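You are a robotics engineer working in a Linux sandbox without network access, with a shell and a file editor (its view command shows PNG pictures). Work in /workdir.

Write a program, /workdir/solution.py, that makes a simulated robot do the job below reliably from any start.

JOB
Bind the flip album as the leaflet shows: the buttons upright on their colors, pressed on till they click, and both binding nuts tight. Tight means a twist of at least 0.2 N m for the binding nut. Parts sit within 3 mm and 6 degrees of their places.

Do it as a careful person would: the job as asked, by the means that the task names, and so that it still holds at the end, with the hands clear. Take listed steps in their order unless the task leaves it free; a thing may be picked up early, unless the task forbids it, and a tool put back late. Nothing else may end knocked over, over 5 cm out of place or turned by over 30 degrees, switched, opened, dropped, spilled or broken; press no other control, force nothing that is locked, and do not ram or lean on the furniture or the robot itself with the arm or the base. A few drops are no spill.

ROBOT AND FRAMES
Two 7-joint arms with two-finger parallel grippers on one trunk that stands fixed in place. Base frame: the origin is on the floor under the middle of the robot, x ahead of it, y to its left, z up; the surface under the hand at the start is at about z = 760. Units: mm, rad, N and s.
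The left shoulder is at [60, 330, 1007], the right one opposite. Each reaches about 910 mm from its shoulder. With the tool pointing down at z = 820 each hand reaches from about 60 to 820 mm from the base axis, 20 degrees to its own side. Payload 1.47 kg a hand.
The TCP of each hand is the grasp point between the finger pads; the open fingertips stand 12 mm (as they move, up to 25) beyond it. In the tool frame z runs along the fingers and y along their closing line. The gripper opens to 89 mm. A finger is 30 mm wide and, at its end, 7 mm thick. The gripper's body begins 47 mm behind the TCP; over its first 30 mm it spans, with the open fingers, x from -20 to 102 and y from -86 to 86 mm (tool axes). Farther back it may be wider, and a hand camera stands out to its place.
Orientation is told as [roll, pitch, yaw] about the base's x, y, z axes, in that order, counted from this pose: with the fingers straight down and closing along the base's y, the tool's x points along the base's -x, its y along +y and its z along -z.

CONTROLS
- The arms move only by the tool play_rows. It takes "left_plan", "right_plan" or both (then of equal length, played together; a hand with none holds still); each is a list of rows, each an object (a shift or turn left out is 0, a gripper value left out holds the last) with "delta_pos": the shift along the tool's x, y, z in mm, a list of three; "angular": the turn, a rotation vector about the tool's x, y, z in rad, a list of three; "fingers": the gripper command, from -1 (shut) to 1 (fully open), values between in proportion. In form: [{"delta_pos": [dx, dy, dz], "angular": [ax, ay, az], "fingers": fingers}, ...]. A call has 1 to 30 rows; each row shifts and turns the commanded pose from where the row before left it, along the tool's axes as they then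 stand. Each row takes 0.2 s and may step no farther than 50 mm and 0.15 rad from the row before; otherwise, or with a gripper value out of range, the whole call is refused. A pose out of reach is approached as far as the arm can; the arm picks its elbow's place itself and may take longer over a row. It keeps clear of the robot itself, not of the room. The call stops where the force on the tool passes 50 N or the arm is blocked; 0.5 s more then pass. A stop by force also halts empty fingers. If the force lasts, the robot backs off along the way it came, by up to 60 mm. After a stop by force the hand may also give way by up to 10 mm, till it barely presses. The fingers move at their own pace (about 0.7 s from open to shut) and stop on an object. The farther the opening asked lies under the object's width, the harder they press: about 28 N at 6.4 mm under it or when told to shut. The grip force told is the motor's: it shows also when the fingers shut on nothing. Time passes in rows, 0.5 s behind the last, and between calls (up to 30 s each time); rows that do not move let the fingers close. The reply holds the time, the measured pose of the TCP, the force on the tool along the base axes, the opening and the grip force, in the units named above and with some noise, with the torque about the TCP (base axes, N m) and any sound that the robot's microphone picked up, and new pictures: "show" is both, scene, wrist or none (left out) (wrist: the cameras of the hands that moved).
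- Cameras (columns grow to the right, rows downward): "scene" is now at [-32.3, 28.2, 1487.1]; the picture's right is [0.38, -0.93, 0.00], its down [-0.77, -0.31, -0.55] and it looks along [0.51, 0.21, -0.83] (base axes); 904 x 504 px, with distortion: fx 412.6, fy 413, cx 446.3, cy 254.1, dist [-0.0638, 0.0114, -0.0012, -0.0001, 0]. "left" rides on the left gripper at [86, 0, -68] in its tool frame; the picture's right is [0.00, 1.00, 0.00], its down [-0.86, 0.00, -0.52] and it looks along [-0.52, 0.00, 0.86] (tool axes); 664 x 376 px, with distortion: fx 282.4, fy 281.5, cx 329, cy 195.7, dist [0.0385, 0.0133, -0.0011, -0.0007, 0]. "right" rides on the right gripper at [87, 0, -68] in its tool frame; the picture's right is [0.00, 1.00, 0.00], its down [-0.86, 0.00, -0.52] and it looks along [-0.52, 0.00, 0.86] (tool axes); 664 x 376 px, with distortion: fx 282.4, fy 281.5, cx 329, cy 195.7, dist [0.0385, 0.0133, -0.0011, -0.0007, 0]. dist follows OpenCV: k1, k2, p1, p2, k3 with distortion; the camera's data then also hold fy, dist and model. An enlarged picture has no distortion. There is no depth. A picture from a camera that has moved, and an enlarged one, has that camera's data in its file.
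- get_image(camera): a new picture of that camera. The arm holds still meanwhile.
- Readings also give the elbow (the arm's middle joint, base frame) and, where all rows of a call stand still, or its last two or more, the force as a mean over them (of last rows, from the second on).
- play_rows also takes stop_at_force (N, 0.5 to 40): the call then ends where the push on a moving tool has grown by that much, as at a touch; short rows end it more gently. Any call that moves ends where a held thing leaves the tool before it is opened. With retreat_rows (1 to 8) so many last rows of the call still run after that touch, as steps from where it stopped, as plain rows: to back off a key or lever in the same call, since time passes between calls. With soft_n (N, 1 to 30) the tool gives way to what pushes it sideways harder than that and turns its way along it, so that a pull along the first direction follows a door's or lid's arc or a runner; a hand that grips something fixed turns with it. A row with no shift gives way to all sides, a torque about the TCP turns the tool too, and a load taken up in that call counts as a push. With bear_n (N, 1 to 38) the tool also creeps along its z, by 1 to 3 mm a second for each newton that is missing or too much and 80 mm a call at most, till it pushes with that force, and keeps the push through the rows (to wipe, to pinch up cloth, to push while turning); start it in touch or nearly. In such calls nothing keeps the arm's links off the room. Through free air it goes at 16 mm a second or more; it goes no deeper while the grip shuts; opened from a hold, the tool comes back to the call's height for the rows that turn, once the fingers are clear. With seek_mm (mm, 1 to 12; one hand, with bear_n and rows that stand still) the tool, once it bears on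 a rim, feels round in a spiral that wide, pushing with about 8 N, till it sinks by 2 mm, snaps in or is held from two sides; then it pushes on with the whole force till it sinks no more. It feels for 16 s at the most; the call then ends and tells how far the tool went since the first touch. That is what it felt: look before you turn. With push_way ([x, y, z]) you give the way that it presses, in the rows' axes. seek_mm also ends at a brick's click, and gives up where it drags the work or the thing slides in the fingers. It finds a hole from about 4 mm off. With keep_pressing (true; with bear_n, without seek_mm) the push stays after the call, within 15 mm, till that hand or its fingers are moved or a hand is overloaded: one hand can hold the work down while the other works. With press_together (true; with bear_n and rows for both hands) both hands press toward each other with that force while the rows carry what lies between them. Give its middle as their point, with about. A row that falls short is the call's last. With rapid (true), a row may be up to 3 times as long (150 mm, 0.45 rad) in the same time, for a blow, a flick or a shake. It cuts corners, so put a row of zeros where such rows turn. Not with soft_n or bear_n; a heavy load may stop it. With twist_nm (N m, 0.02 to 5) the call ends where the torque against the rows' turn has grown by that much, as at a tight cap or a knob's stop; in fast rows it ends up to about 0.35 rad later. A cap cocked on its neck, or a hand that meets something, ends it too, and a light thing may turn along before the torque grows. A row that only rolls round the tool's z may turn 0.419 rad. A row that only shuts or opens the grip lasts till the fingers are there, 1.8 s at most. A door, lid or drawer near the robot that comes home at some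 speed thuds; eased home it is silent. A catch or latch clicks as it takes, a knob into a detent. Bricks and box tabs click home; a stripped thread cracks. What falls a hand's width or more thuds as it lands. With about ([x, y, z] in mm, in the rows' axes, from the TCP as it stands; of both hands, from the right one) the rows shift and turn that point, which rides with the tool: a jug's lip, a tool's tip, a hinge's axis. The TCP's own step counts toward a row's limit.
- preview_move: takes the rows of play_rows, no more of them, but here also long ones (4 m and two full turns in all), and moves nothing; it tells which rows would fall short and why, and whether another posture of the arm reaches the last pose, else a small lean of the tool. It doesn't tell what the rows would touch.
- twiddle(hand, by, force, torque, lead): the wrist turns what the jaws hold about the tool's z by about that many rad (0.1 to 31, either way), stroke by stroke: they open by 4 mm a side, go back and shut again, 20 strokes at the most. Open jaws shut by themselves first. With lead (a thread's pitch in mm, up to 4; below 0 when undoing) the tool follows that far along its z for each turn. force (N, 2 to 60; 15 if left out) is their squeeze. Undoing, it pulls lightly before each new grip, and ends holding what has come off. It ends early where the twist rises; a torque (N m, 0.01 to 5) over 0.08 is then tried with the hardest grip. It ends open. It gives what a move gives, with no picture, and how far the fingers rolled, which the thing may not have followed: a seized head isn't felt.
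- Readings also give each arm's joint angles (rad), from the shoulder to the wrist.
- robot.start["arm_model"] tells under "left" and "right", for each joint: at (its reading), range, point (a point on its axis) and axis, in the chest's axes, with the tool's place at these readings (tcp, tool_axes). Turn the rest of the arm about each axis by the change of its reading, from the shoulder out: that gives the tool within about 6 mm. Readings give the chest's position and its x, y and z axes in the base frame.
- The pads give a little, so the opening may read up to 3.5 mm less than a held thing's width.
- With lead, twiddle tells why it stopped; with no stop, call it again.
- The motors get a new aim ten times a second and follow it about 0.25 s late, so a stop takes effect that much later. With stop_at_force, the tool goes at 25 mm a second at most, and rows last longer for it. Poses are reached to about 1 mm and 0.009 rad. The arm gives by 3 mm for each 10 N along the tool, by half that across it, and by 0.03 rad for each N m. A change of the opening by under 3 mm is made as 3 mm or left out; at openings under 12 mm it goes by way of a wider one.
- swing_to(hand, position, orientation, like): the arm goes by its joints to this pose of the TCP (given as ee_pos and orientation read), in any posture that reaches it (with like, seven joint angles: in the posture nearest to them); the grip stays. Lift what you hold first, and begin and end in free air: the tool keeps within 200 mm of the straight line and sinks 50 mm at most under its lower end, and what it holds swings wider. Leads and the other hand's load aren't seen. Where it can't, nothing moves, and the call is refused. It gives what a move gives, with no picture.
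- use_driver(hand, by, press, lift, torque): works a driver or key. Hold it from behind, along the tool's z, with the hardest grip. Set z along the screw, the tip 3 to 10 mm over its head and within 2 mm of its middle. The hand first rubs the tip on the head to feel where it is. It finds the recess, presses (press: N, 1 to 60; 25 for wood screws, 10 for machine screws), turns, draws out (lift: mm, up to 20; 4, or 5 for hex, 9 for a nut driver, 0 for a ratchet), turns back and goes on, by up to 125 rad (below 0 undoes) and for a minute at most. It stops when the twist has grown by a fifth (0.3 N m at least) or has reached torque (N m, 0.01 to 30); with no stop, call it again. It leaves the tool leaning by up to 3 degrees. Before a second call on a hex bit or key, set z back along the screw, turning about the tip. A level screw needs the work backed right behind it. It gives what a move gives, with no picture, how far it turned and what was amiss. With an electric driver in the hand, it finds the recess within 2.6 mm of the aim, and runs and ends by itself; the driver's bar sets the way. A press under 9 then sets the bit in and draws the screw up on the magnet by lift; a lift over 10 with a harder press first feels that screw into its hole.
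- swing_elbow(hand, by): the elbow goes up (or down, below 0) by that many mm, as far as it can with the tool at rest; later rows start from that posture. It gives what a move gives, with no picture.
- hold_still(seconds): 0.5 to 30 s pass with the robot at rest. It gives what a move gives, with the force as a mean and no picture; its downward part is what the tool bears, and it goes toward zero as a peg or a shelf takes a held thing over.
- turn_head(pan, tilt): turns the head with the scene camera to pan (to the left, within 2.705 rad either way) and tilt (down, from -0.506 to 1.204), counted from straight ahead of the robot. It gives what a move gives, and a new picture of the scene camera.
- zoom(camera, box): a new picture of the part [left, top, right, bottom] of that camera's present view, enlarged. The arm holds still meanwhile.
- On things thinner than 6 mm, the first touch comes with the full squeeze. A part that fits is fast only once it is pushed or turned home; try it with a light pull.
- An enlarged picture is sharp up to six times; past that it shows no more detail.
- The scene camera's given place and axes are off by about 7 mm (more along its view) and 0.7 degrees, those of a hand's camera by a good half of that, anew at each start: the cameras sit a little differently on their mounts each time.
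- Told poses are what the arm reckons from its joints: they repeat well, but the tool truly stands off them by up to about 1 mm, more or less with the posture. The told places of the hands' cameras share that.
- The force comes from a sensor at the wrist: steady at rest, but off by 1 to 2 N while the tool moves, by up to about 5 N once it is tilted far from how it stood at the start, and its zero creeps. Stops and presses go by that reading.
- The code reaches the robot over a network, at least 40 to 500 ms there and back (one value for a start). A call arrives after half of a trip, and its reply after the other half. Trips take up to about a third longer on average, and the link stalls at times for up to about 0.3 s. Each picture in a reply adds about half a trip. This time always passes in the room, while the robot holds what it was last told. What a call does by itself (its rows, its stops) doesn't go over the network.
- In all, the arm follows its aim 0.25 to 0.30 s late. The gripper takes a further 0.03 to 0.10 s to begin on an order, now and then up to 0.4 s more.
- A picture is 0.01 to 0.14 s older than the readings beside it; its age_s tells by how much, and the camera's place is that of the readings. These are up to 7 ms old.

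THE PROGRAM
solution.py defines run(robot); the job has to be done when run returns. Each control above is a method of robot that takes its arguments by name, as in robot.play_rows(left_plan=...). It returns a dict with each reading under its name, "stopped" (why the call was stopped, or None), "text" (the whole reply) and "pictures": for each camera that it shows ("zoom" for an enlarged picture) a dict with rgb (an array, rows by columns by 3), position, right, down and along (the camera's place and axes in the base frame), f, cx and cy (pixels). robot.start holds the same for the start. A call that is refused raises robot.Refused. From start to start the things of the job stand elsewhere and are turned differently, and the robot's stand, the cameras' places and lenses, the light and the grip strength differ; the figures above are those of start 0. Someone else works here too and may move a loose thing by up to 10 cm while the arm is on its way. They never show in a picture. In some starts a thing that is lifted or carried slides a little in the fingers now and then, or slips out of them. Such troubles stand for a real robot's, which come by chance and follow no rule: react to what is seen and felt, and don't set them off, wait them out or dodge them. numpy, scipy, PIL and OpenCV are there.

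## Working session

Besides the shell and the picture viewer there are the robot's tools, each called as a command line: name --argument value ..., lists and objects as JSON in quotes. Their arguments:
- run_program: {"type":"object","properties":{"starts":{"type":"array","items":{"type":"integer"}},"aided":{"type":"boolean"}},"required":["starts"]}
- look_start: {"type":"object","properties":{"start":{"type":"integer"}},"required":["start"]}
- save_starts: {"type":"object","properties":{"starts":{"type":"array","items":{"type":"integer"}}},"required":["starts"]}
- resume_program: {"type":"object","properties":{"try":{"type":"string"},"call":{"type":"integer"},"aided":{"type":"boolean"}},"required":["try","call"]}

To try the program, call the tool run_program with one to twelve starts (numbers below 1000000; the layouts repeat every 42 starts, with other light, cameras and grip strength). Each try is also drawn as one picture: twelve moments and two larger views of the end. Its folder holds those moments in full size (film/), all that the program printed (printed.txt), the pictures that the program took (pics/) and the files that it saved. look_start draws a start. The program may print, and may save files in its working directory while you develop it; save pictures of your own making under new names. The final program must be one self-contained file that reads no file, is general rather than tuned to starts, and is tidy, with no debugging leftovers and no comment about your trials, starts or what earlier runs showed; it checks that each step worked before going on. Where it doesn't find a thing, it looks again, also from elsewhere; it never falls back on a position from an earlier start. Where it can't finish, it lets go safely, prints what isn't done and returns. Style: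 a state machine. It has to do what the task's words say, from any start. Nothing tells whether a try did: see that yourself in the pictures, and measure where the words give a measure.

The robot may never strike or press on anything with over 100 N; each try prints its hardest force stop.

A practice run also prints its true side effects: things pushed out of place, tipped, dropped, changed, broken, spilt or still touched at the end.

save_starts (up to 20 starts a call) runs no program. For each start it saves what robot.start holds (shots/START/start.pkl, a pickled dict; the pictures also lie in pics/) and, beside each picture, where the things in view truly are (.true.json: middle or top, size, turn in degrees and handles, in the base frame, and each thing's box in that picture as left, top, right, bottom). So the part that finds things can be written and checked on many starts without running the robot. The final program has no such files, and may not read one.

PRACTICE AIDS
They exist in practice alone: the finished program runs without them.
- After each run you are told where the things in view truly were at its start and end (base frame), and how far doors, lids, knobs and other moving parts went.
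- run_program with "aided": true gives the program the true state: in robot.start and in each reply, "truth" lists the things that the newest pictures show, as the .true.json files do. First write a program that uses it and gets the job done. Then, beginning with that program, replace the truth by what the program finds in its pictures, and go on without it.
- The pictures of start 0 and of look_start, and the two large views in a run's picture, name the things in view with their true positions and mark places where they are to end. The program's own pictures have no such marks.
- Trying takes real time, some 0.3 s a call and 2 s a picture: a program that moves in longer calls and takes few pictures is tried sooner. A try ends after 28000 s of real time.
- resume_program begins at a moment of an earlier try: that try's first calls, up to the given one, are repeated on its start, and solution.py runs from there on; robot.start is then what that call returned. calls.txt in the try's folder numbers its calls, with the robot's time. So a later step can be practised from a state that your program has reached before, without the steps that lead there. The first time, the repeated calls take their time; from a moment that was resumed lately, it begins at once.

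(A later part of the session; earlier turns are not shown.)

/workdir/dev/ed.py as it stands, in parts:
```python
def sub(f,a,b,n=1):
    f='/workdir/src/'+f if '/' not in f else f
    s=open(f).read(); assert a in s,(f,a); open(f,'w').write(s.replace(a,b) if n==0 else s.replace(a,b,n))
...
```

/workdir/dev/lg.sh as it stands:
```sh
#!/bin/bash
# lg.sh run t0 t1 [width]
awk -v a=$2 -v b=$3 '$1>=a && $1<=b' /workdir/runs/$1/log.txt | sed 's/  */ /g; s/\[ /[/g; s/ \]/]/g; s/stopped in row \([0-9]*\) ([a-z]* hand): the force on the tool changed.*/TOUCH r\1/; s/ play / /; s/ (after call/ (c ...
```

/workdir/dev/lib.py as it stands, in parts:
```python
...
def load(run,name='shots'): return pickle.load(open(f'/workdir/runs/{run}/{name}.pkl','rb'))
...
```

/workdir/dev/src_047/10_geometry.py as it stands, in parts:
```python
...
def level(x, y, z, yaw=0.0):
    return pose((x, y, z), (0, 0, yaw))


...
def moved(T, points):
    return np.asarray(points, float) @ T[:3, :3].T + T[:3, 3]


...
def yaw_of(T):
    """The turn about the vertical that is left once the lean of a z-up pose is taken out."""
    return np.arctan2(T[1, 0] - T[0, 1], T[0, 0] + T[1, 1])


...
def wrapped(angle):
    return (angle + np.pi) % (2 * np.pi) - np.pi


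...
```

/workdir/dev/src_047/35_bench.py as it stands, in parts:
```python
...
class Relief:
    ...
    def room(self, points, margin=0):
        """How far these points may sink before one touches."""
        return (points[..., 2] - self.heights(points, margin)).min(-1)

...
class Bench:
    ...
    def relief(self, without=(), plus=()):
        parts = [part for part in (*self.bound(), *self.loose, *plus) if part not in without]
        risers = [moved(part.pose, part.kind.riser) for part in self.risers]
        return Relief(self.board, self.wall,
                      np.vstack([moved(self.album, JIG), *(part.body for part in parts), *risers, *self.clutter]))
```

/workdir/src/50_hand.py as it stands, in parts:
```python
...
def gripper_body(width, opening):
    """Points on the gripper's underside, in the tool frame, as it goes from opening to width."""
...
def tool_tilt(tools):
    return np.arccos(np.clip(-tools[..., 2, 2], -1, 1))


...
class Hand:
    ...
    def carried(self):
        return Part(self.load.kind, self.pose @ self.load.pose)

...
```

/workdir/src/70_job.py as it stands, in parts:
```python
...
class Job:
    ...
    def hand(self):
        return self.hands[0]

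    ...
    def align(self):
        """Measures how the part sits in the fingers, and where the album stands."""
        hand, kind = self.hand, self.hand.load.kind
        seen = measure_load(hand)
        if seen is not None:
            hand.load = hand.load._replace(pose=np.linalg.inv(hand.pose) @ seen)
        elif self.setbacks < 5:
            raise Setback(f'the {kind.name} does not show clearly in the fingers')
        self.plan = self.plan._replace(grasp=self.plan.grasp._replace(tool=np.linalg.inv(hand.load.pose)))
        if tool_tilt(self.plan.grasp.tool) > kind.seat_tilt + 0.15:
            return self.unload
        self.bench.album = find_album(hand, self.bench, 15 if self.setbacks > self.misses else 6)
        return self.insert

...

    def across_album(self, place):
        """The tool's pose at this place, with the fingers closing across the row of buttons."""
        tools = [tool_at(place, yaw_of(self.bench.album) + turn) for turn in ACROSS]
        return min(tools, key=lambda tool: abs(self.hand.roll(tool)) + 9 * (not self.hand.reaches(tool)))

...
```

```bash
cd /workdir; dev/lg.sh 054_start94 1225 1430 230 | grep -v 'CHOOSE\|RECOVER' | sed 's/ G \[.*tool/ tool/; s/ q \[[^]]*\]//; s/ Tz [-0-9.]*//' | cut -c1-170
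```

```text
 1225.6 c518 l 1 [545.9 68.3 861.3] [-0. -0. 1.11] F [-0.4 -0.7 0.9] w 36.8 0.0 
 1227.1 c519 l 2 [546.3 68. 876.3] [-0. -0. 1.11] F [-0.6 -0.6 0.9] w 36.4 0.1 
 1227.1 CHECK step 16 (c 519)
 1229.4 c520 l 6 [555.3 86. 952.4] [-0. 0. 1.11] F [-0.3 -0.7 0.8] w 69.6 0.2 
 1229.4 measure#98 nut 0.94 shift [-0.53 0.4 0.74] turn [-0.14 0.01 3.07] [545.5 68.7 843.56] yaw 3.3 lean [-0.1 0.] 
 1229.4 plan nut left BIND gap 12 w 24.8 tool [646.48 390.46 793.78] yaw -29.9 lean [-2.3 -4.] goal [546.3 -11.7 842.83] yaw -29.8 lean [0. 0.] cpu 0.0
 1229.4 LOOK step 17 (c 521)
 1237.3 c522 l 30 [634.8 324.5 901.1] [0.16 -0.03 -1.32] F [-0.3 -0.8 0.8] w 69.6 0.1 
 1239.7 c523 l 7 [651.3 373.4 888.3] [0.12 -0.16 -0.53] F [-0.2 -0.7 0.9] w 69.6 0.0 
 1239.7 measure#99 nut 0.90 shift [0.35 0.56 0.45] tilt 0 [655.2 386.24 778.58] yaw 0.7 lean [-0.2 0.] 
 1239.7 plan nut left BIND gap 12 w 24.8 tool [647.09 390.87 793.71] yaw -29.3 lean [-2.2 -4.] goal [546.3 -11.7 842.83] yaw -29.8 lean [0. 0.] cpu 0.0
 1239.7 PICK step 17 (c 524)
 1244.7 c525 l 5 [647.3 390.7 827.5] [0. -0.08 -0.52] F [-0.4 -0.6 1.] w 36.4 0.1 
 1246.3 c526 l 9 3.0 [647.6 391. 827.5] [0. -0.08 -0.52] F [-0.7 -0.9 1.2] w 36.4 0.0 TOUCH r3
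 1246.3 !! SETBACK the fingers met something over the nut
 1247.9 c527 l 3 [647.1 390.6 848.] [0. -0.08 -0.52] F [-0.4 -0.8 0.7] w 36.4 0.0 
 1247.9 LOOK step 17 (c 527)
 1250.3 c528 l 4 [651.1 373.5 889.2] [0.11 -0.16 -0.53] F [0. -0.7 0.7] w 69.6 0.0 
 1250.3 measure#100 nut 0.90 shift [-0.11 -0.15 0.95] tilt 0 [655.37 386. 779.01] yaw 0.6 lean [-0. -0.1] 
 1250.3 plan nut left BIND gap 6 w 24.8 tool [655.95 385.82 794.37] yaw 60.6 lean [0. 0.] goal [546.3 -11.7 842.83] yaw -134.8 lean [0. 0.] cpu 0.1
 1250.3 LOOK step 17 (c 529)
 1261.3 c530 l 30 [647.2 397.5 888.6] [-0.04 0.01 1.98] F [-0.3 -0.8 0.6] w 69.6 0.1 
 1263.9 c531 l 8 [646.9 402.9 888.] [0. 0.01 1.06] F [-0.7 -0.8 1.] w 69.6 0.2 
 1263.9 measure#101 nut 0.87 shift [-0.43 -0.14 0.59] tilt 0 [655.54 385.68 778.6] yaw 0.6 lean [0. 0.2] 
 1263.9 plan nut left BIND gap 6 w 24.8 tool [655.69 385.85 796.43] yaw 60.6 lean [0. 0.] goal [546.3 -11.7 842.83] yaw -134.8 lean [0. 0.] cpu 0.1
 1263.9 PICK step 17 (c 532)
 1268.6 c533 l 5 [626.2 385.2 838.6] [0. 0. 1.06] F [-0.4 -0.7 1.2] w 30.4 0.0 
 1271.9 c534 l 15 3.0 [644.8 386.1 828.3] [-0. 0. 1.06] F [-0.9 -0.5 2.1] w 30.4 0.0 TOUCH r11
 1271.9 !! SETBACK the fingers met something over the nut
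 1273.5 c535 l 3 [644.4 385.8 848.5] [-0. 0. 1.06] F [-0.7 -0.7 0.8] w 30.4 0.0 
 1273.5 LOOK step 17 (c 535)
 1275.9 c536 l 4 [644.8 403.7 887.2] [0.01 -0. 1.06] F [-0.5 -0.6 0.9] w 69.6 0.1 
 1275.9 measure#102 nut 0.87 shift [-0.69 0.47 0.37] tilt 0 [655.04 386.31 778.45] yaw 0.7 lean [0.1 0.3] 
 1275.9 plan nut left BIND gap 12 w 24.8 tool [645.4 386.18 794.09] yaw -179.3 lean [0.1 -4.6] goal [546.3 -11.7 842.83] yaw 105.2 lean [0. 0.] cpu 0.0
 1275.9 PICK step 17 (c 537)
 1284.7 c538 l 18 [618.3 386.2 822.9] [-0. 0.08 -3.13] F [-0.3 -0.9 0.6] w 36.4 0.1 
 1291.8 c539 l 30 3.0 [642.4 386.6 816.5] [-0. 0.08 -3.13] F [-0.5 -0.7 0.9] w 36.4 0.0 
 1293.4 c540 l 3 3.0 [645. 386.1 815.8] [-0. 0.08 -3.13] F [-0.6 -1. 0.7] w 36.4 0.1 
 1296.1 c541 l 9 3.0 [645.3 386.3 806.] [-0. 0.08 -3.13] F [-0.4 -0.8 0.8] w 36.4 0.0 
 1299.0 c542 l 9 3.0 [645.6 386.4 794.1] [-0. 0.08 -3.13] F [-0.4 -0.6 0.9] w 36.4 0.1 
 1300.3 c543 l 1 [645.7 386.4 794.5] [-0. 0.08 -3.13] F [-0.4 -0.6 1.] w 24.8 20.8 
 1302.0 c544 l 3 [645.2 386.5 806.6] [-0. 0.08 -3.13] F [-0.5 -0.7 0.8] w 15.7 0.1 stopped in row 3 (left hand): the held thing left the tool; the commanded pose is now t
 1302.0 !! SETBACK the nut slipped out of the fingers
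 1303.7 c545 l 3 [645.4 386.7 825.8] [-0. 0.08 -3.13] F [-0.3 -0.7 0.7] w 18.9 0.0 
 1303.7 SEARCH step 17 (c 545)
 1307.5 c546 l 14 [585.2 366.7 955.5] [0. 0. -1.57] F [-0.5 -0.7 0.6] w 69.6 0.0 
 1307.5 sightings#103 1 of 2 missing ['nut']
 1307.5 nut 0.69 [128.36 358.56 13.99] yaw 4.6 lean [-0.3 -0.2] tilt 0
 1310.7 c548 l 6 [643.8 366.9 887.7] [0. 0. -1.57] F [-0.3 -0.5 1.3] w 69.6 0.0 
 1310.7 measure#105 nut 0.84 shift [0.64 0.24 0.94] tilt 0 [655.21 386.52 778.87] yaw 4.1 lean [-0.2 -0.1] 
 1310.7 plan nut left BIND gap 12 w 24.8 tool [648.65 381.73 796.45] yaw 34.1 lean [0. 0.] goal [546.3 -11.7 842.83] yaw -104.8 lean [0. 0.] cpu 0.0
 1310.7 PICK step 17 (c 549)
 1320.0 c550 l 30 [641.2 381.4 830.9] [0. 0. 0.73] F [-0.4 -0.8 0.9] w 36.8 0.0 
 1321.5 c551 l 2 [649.1 382.2 828.3] [0. -0. 0.6] F [-0.6 -0.4 1.5] w 36.8 0.0 
 1323.1 c552 l 8 3.0 [649. 381.8 828.3] [0. -0. 0.6] F [-0.4 -0.2 1.3] w 36.8 0.0 TOUCH r3
 1323.1 !! SETBACK the fingers met something over the nut
 1324.7 c553 l 3 [648.1 382.1 848.4] [0. -0. 0.6] F [-0.4 -0.6 0.7] w 36.8 0.0 
 1329.6 c554 l 19 [330.2 541.5 1061.] [0. 0. 1.8] F [-0.4 -0.7 1.] w 36.8 0.0 
 1331.8 c555 swin l 0 [329.9 539.6 1060.] [0. 0. 1.8] F [-0.5 -0.5 1.1] w 36.8 0.1 
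 1331.8 plan nut left BIND gap 6 w 24.8 tool [654.24 387.73 796.38] yaw 124.1 lean [-3.8 -2.6] goal [546.3 -11.7 842.2] yaw 165.2 lean [0. 0.] cpu 0.2
 1331.8 LOOK step 17 (c 555)
 1337.2 c556 l 18 [643.8 402.8 888.3] [-0. 0. 2.17] F [-0.2 -0.5 0.7] w 69.6 0.1 
 1337.2 measure#106 nut 0.88 shift [-0.57 -0.07 -0.49] tilt 0 [654.69 386.13 777.61] yaw 4.1 lean [0.1 -0.] 
 1337.2 plan nut left BIND gap 12 w 24.8 tool [644.92 385.42 795.25] yaw -175.9 lean [0.3 -4.6] goal [546.3 -11.7 842.2] yaw 105.2 lean [0. 0.] cpu 0.1
 1337.2 PICK step 17 (c 557)
 1344.8 c558 l 11 [617. 385.8 825.8] [-0. 0.08 -3.07] F [-0.4 -0.7 0.9] w 36.8 0.1 
 1351.4 c559 l 28 3.0 [646.1 384.9 816.8] [-0. 0.08 -3.07] F [-0.5 -0.7 0.8] w 36.8 0.1 
 1354.2 c560 l 9 3.0 [646.2 384.8 807.4] [-0. 0.08 -3.07] F [-0.3 -0.6 0.9] w 36.8 0.0 
 1356.8 c561 l 8 3.0 [645.2 385. 794.5] [-0. 0.08 -3.07] F [-0.4 -0.4 0.8] w 36.8 0.0 
 1358.2 c562 l 1 [645.4 384.9 795.] [-0. 0.08 -3.07] F [-0.5 -0.7 1.] w 24.8 20.8 
 1359.8 c563 l 3 [645.1 384.6 807.3] [-0. 0.08 -3.07] F [-0.4 -0.7 0.2] w 24.8 19.9 
 1359.8 CARRY step 17 (c 563)
 1364.1 c564 l 20 [570.7 56.2 888.2] [-0.01 0.06 -1.7] F [-0.3 -0.8 0.9] w 17.8 0.1 stopped in row 16 (left hand): the held thing left the tool; the commanded pose is now
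 1364.1 !! SETBACK the nut slipped out of the fingers
 1364.1 SEARCH step 17 (c 564)
 1366.2 c565 l 5 [571.5 44.6 956.8] [-0. -0. -1.57] F [-0.5 -0.7 0.9] w 70.0 0.0 
 1366.2 sightings#107 1 of 2 missing ['nut']
 1366.2 nut 0.71 [58.02 78.58 18.48] yaw 0.8 lean [-4.4 0.4] tilt 4
 1371.5 c567 l 5 [582.9 87. 894.4] [-0. -0. -1.57] F [-0.5 -0.8 1.] w 70.0 0.1 
 1371.5 measure#109 nut 0.86 shift [0.2 1.21 -0.98] tilt 0 [583.49 107.46 783.52] yaw 0.9 lean [-0.2 -0.2] 
 1371.5 plan nut right DRAG gap 0 w 10.0 tool [583.49 107.6 808.71] yaw -0.0 lean [0. 0.] goal [598.49 107.6 784.] yaw 0.9 lean [0. 0.] cpu 0.1
 1371.5 LOOK step 17 (c 568)
 1379.7 c569 l 24 [329.7 540.1 1060.7] [0. 0. -0.48] F [-0.4 -0.7 0.7] w 70.0 0.0 
 1381.6 c570 swin l 0 [330.2 539.8 1059.7] [-0. 0. -0.48] F [-0.7 -0.6 0.8] w 70.0 0.1 
 1388.7 c571 r 30 [536.9 -53.5 938.6] [0. -0. -1.77] F [0.3 -1. 0.6] w 69.6 0.2 
 1391.7 c572 r 10 [601.4 97.4 893.2] [-0. -0. -0.52] F [0.3 -0.5 -0.1] w 69.6 0.1 
 1391.7 measure#110 nut 0.90 shift [0.06 0.49 -0.72] tilt 0 [583.48 108.1 783.17] yaw 1.1 lean [-0.1 -0.4] 
 1391.7 plan nut right DRAG gap 0 w 10.0 tool [583.25 108.22 808.67] yaw 0.0 lean [0. 0.] goal [598.25 108.22 784.] yaw 1.1 lean [0. 0.] cpu 0.1
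 1391.7 DRAG step 17 (c 573)
 1397.0 c574 r 6 [582.9 107.6 828.5] [0. 0. -0.] F [-0.4 -0.7 0.] w 9.4 0.1 
 1399.8 c575 r 9 3.0 [583.7 108.1 817.4] [0. 0. -0.] F [0.3 -0.5 0.3] w 9.4 0.2 
 1402.2 c576 r 8 3.0 [583.4 108. 809.2] [0. 0. -0.] F [0. -0.6 0.6] w 9.4 0.1 TOUCH r7
 1404.3 c577 r 6 [598.9 108. 809.3] [0. -0. -0.] F [-0.4 -0.9 4.3] w 9.4 0.3 
 1406.0 c578 r 3 [598.5 108.4 825.9] [0. -0. -0.] F [0.2 -0.4 -0.2] w 9.4 0.1 
 1406.0 plan nut right BIND gap 12 w 24.8 tool [598.25 108.22 800.35] yaw 1.1 lean [0. 0.] goal [546.3 -11.7 842.2] yaw 0.2 lean [0. 0.] cpu 0.0
 1406.0 LOOK step 17 (c 578)
 1409.1 c579 r 10 [608.3 91.1 893.8] [-0. 0. -1.02] F [0.2 -0.4 0.] w 69.6 0.0 
 1409.1 measure#111 nut 0.86 shift [-1.19 -0.94 -0.38] tilt 0 [597.01 107.31 783.62] yaw 1.0 lean [-0.2 -0.3] 
 1409.1 plan nut right BIND gap 12 w 24.8 tool [596.91 107.46 800.43] yaw 1.0 lean [0. 0.] goal [546.3 -11.7 842.2] yaw 0.2 lean [0. 0.] cpu 0.0
 1409.1 PICK step 17 (c 580)
 1414.7 c581 r 10 [596.7 107. 829.4] [-0. 0. 0.02] F [0.1 -0.5 0.3] w 36.8 0.1 
 1417.5 c582 r 9 3.0 [596.8 107. 821.5] [-0. 0. 0.02] F [0.1 -0.5 0.2] w 36.8 0.1 
 1420.3 c583 r 9 3.0 [597. 107.2 811.3] [-0. 0. 0.02] F [0.2 -0.2 0.2] w 36.8 0.0 
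 1423.1 c584 r 9 3.0 [596.5 107.1 799.9] [-0. 0. 0.02] F [-0.1 -0.3 0.2] w 36.8 0.1 
 1424.5 c585 r 1 [596.6 107.2 800.3] [-0. 0. 0.02] F [0. -0.3 0.1] w 24.8 20.3 
 1426.1 c586 r 3 [596.7 106.7 811.7] [-0. 0. 0.02] F [-0.3 -0.7 -0.4] w 24.8 20.7 
 1426.1 CARRY step 17 (c 586)
 1429.0 c587 r 9 [561.4 -12.5 878.3] [-0. 0. 0.01] F [0.1 -0.3 -0.5] w 24.8 20.2 
 1429.0 ALIGN step 17 (c 587)
 1429.0 measure#112 nut 0.84 shift [-0. -0.04 0.25] turn [0.58 -0.79 -0.61] [561.81 -12.57 861.97] yaw -0.0 lean [0.6 -0.8] 
 1429.0 mark#113 0.92 shift [-0.93 1.35 -0.]
 1429.0 album shift [-0.93 1.35 -0.] [525.23 29.58 780.8] yaw 0.2 lean [0. 0.]
 1429.0 INSERT step 17 (c 589)
```

```bash
cd /workdir; grep -l Traceback runs/*/log.txt; ls runs | wc -l; for f in $(grep -l Traceback runs/0[2-5]*/log.txt); do grep -B3 'Error' $f | tail -4 | cut -c1-160; done; dev/lg.sh 054_start97 725 760 200 | grep -v 'CHOOSE\|RECOVER' | sed 's/ G \[.*tool/ tool/; s/ q \[[^]]*\]//' | cut -c1-170
```

```text
runs/045_start58/log.txt
runs/046_start60/log.txt
181
  File "solution.py", line 1142, in zoom
    lens = self.lenses[camera]
           ~~~~~~~~~~~^^^^^^^^
KeyError: 'scene'
  File "solution.py", line 1142, in zoom
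    lens = self.lenses[camera]
           ~~~~~~~~~~~^^^^^^^^
KeyError: 'scene'
 725.8 c385 l 1 [613.6 142.8 847.5] [0.01 -0.01 1.58] F [-0.2 0.6 2.7] w 22.1 27.0 
 725.8 LET_GO step 11 (c 385)
 726.8 c386 l 1 [613.3 142.9 846.6] [0. -0.01 1.58] F [0.5 0.8 1.6] w 26.0 0.3 
 728.3 c387 l 4 [613.7 143.1 875.1] [0. -0.01 1.58] F [0.7 0.5 -0.3] w 26.0 0.1 
 728.3 CHECK step 11 (c 387)
 730.0 c388 l 5 [612.9 164.5 940.6] [0. -0.01 1.58] F [0.3 0.5 -0.1] w 70.4 0.1 
 730.0 measure#69 ghost button 0.92 shift [-0.21 -1.03 0.73] turn [0.13 -0.11 0.07] [612.89 143.13 831.59] yaw 0.2 lean [0.1 -0.1] | err [-0.1 -0.86 0.59] true yaw -90.0 
 730.0 plan cat button left BIND gap 12 w 22 tool [557.14 59.9 796.] yaw 141.2 lean [0. 0.] goal [613.19 116.16 830.87] yaw 0.2 lean [0. 0.] cpu 0.3
 730.0 LOOK step 12 (c 389)
 733.4 c390 l 9 [541.5 71.8 885.5] [-0. -0. 2.46] F [0.3 0.4 0.3] w 70.4 0.0 
 733.4 measure#70 cat button 0.97 shift [0.11 0.52 -0.89] tilt 0 [557.23 60.44 775.19] yaw 51.3 lean [-0.3 -0.2] | err [0.25 -0.58 -0.81] true yaw -39.0 tilt 0
 733.4 plan cat button left BIND gap 12 w 22 tool [555.88 61.52 795.72] yaw 141.3 lean [-2.9 -3.6] goal [613.19 116.16 830.87] yaw 0.2 lean [0. 0.] cpu 0.1
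 733.4 PICK step 12 (c 391)
 736.6 c392 l 5 [556. 61.9 854.] [0.01 0.08 2.47] F [0.5 0.5 -0.1] w 34.5 0.0 
 739.1 c393 l 9 3.0 [556.2 61.8 817.4] [0.01 0.08 2.47] F [0.6 0.4 0.1] w 34.5 0.0 
 741.4 c394 l 8 3.0 [556.4 61.9 806.7] [0.01 0.08 2.47] F [0.5 0.9 0.2] w 34.5 0.1 
 743.9 c395 l 9 3.0 [555.9 61.5 794.6] [-0. 0.08 2.47] F [0.4 0.4 0.2] w 34.5 0.1 
 744.9 c396 l 1 [556. 61.4 794.8] [-0. 0.08 2.47] F [0.6 0.5 0.3] w 15.2 0.0 
 745.9 c397 l 1 [556. 61.4 794.8] [-0. 0.08 2.47] F [0.6 0.4 0.] w 34.5 0.0 
 745.9 !! SETBACK the fingers did not get hold of the cat button
 747.4 c398 l 4 [556.1 61.6 825.1] [-0. 0.08 2.47] F [0.6 0.5 0.] w 34.5 0.0 
 747.4 plan cat button left BIND gap 12 w 22 tool [563.35 59.36 796.36] yaw 171.3 lean [-0.7 -4.5] goal [613.19 116.16 830.87] yaw 0.2 lean [0. 0.] cpu 0
 747.4 LOOK step 12 (c 398)
 749.7 c399 l 7 [537.3 63. 886.] [-0. 0.01 3.] F [0.7 0.4 -0.1] w 70.4 0.0 
 749.7 measure#71 cat button 0.10 shift [8.6 13.45 8.27] tilt 61 [561.67 74.14 781.55] yaw 174.5 lean [-5.8 -61.] | err [-45.96 40.72 8.14] true yaw -38.0 tilt 0
 754.9 c401 l 14 [554.3 40.2 885.9] [-0. -0. -1.72] F [0.5 0.2 0.] w 70.4 0.0 
 754.9 measure#72 cat button 0.11 shift [-7.42 11.65 11.82] tilt 88 [545.02 71.86 782.89] yaw -179.2 lean [1.2 -87.7] | err [-61.99 38.92 11.69] true yaw -38.0 tilt 0
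 754.9 !! SETBACK the cat button is not where it was seen
 754.9 SEARCH step 12 (c 402)
```

```bash
cd /workdir; PYTHONPATH=dev python - <<'E'
from ed import *
sub('70_job.py',"""        if tool_tilt(self.plan.grasp.tool) > kind.seat_tilt + 0.15:
            return self.unload
""","""        room = self.bench.relief().room(moved(self.seated_tool(), gripper_body(hand.load.width, hand.load.width)))
        if tool_tilt(self.plan.grasp.tool) > kind.seat_tilt + 0.15 or room < -kind.seat_drop - 4:
            return self.unload
""")
sub('70_job.py',"""        hand, kind = self.hand, self.hand.load.kind
        seat = self.bench.seat().pose
        turn = min(kind.seat_turns, key=lambda turn: abs(wrapped(yaw_of(hand.carried.pose) - yaw_of(seat) - turn)))
        tool = seat @ level(0, 0, 0, turn) @ self.plan.grasp.tool
""","""        hand, kind, tool = self.hand, self.hand.load.kind, self.seated_tool()
""")
sub('70_job.py',"""    def across_album(self, place):
""","""    def seated_tool(self):
        \"\"\"The tool's pose once the part that it holds is in its place.\"\"\"
        seat, part = self.bench.seat().pose, self.hand.carried
        turn = min(part.kind.seat_turns, key=lambda turn: abs(wrapped(yaw_of(part.pose) - yaw_of(seat) - turn)))
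        return seat @ level(0, 0, 0, turn) @ self.plan.grasp.tool

    def across_album(self, place):
""")
E
grep -n -A32 'def align' src/70_job.py; ./build.sh; cp -r src dev/src_055
```

```text
179:    def align(self):
180-        """Measures how the part sits in the fingers, and where the album stands."""
181-        hand, kind = self.hand, self.hand.load.kind
182-        seen = measure_load(hand)
183-        if seen is not None:
184-            hand.load = hand.load._replace(pose=np.linalg.inv(hand.pose) @ seen)
185-        elif self.setbacks < 5:
186-            raise Setback(f'the {kind.name} does not show clearly in the fingers')
187-        self.plan = self.plan._replace(grasp=self.plan.grasp._replace(tool=np.linalg.inv(hand.load.pose)))
188-        room = self.bench.relief().room(moved(self.seated_tool(), gripper_body(hand.load.width, hand.load.width)))
189-        if tool_tilt(self.plan.grasp.tool) > kind.seat_tilt + 0.15 or room < -kind.seat_drop - 4:
190-            return self.unload
191-        self.bench.album = find_album(hand, self.bench, 15 if self.setbacks > self.misses else 6)
192-        return self.insert
193-
194-    def insert(self):
195-        """Lowers the part onto the posts or its peg till it rests."""
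196-        hand, kind, tool = self.hand, self.hand.load.kind, self.seated_tool()
197-        if self.misses > 1:
198-            tool = shifted(tool, ring(1.0, 5)[2 * self.misses % 5])
199-        entry, rest = kind.heights(STEPS[self.bench.done].seat)
200-        hand.go(raised(tool, hand.pose[2, 3] - tool[2, 3]), 12.0)
201-        self.placing, free = True, hand.force
202-        highest, lowest = max(entry - 3, rest + 1.5 + 0.2 * self.misses), max(entry - 5, rest - 4)
203-        height = hand.approach(tool, UP, (entry + 6, entry + 2.5, lowest))
204-        for _ in range(2):
205-            if highest < height < entry + 2:
206-                aside = hand.coax(free)
207-                tool, self.bench.album = shifted(tool, aside), shifted(self.bench.album, aside)
208-                height = hand.approach(tool, UP, (lowest,))
209-        if height > highest or (kind is NUT and height < rest - 3):
210-            self.misses += 1
211-            raise Setback(f'the {kind.name} did not go on')
```

```bash
cd /workdir && ls && cat build.sh && wc -l src/* solution.py && diff -r src dev/src_055 && echo same
```

```text
build.sh
dev
pics
runs
shots
solution.py
src
start0
#!/bin/bash
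cd /workdir
cat src/[0-9]*.py > solution.py
[ "$1" = final ] || cat dev/wrap.py >> solution.py
python -c "import ast;ast.parse(open('solution.py').read())"
    75 src/00_head.py
    66 src/10_geometry.py
    93 src/15_outline.py
   182 src/20_view.py
   247 src/30_parts.py
   104 src/35_bench.py
   298 src/40_survey.py
   336 src/50_hand.py
   173 src/60_plan.py
   554 src/70_job.py
  2245 solution.py
  4373 total
same
```

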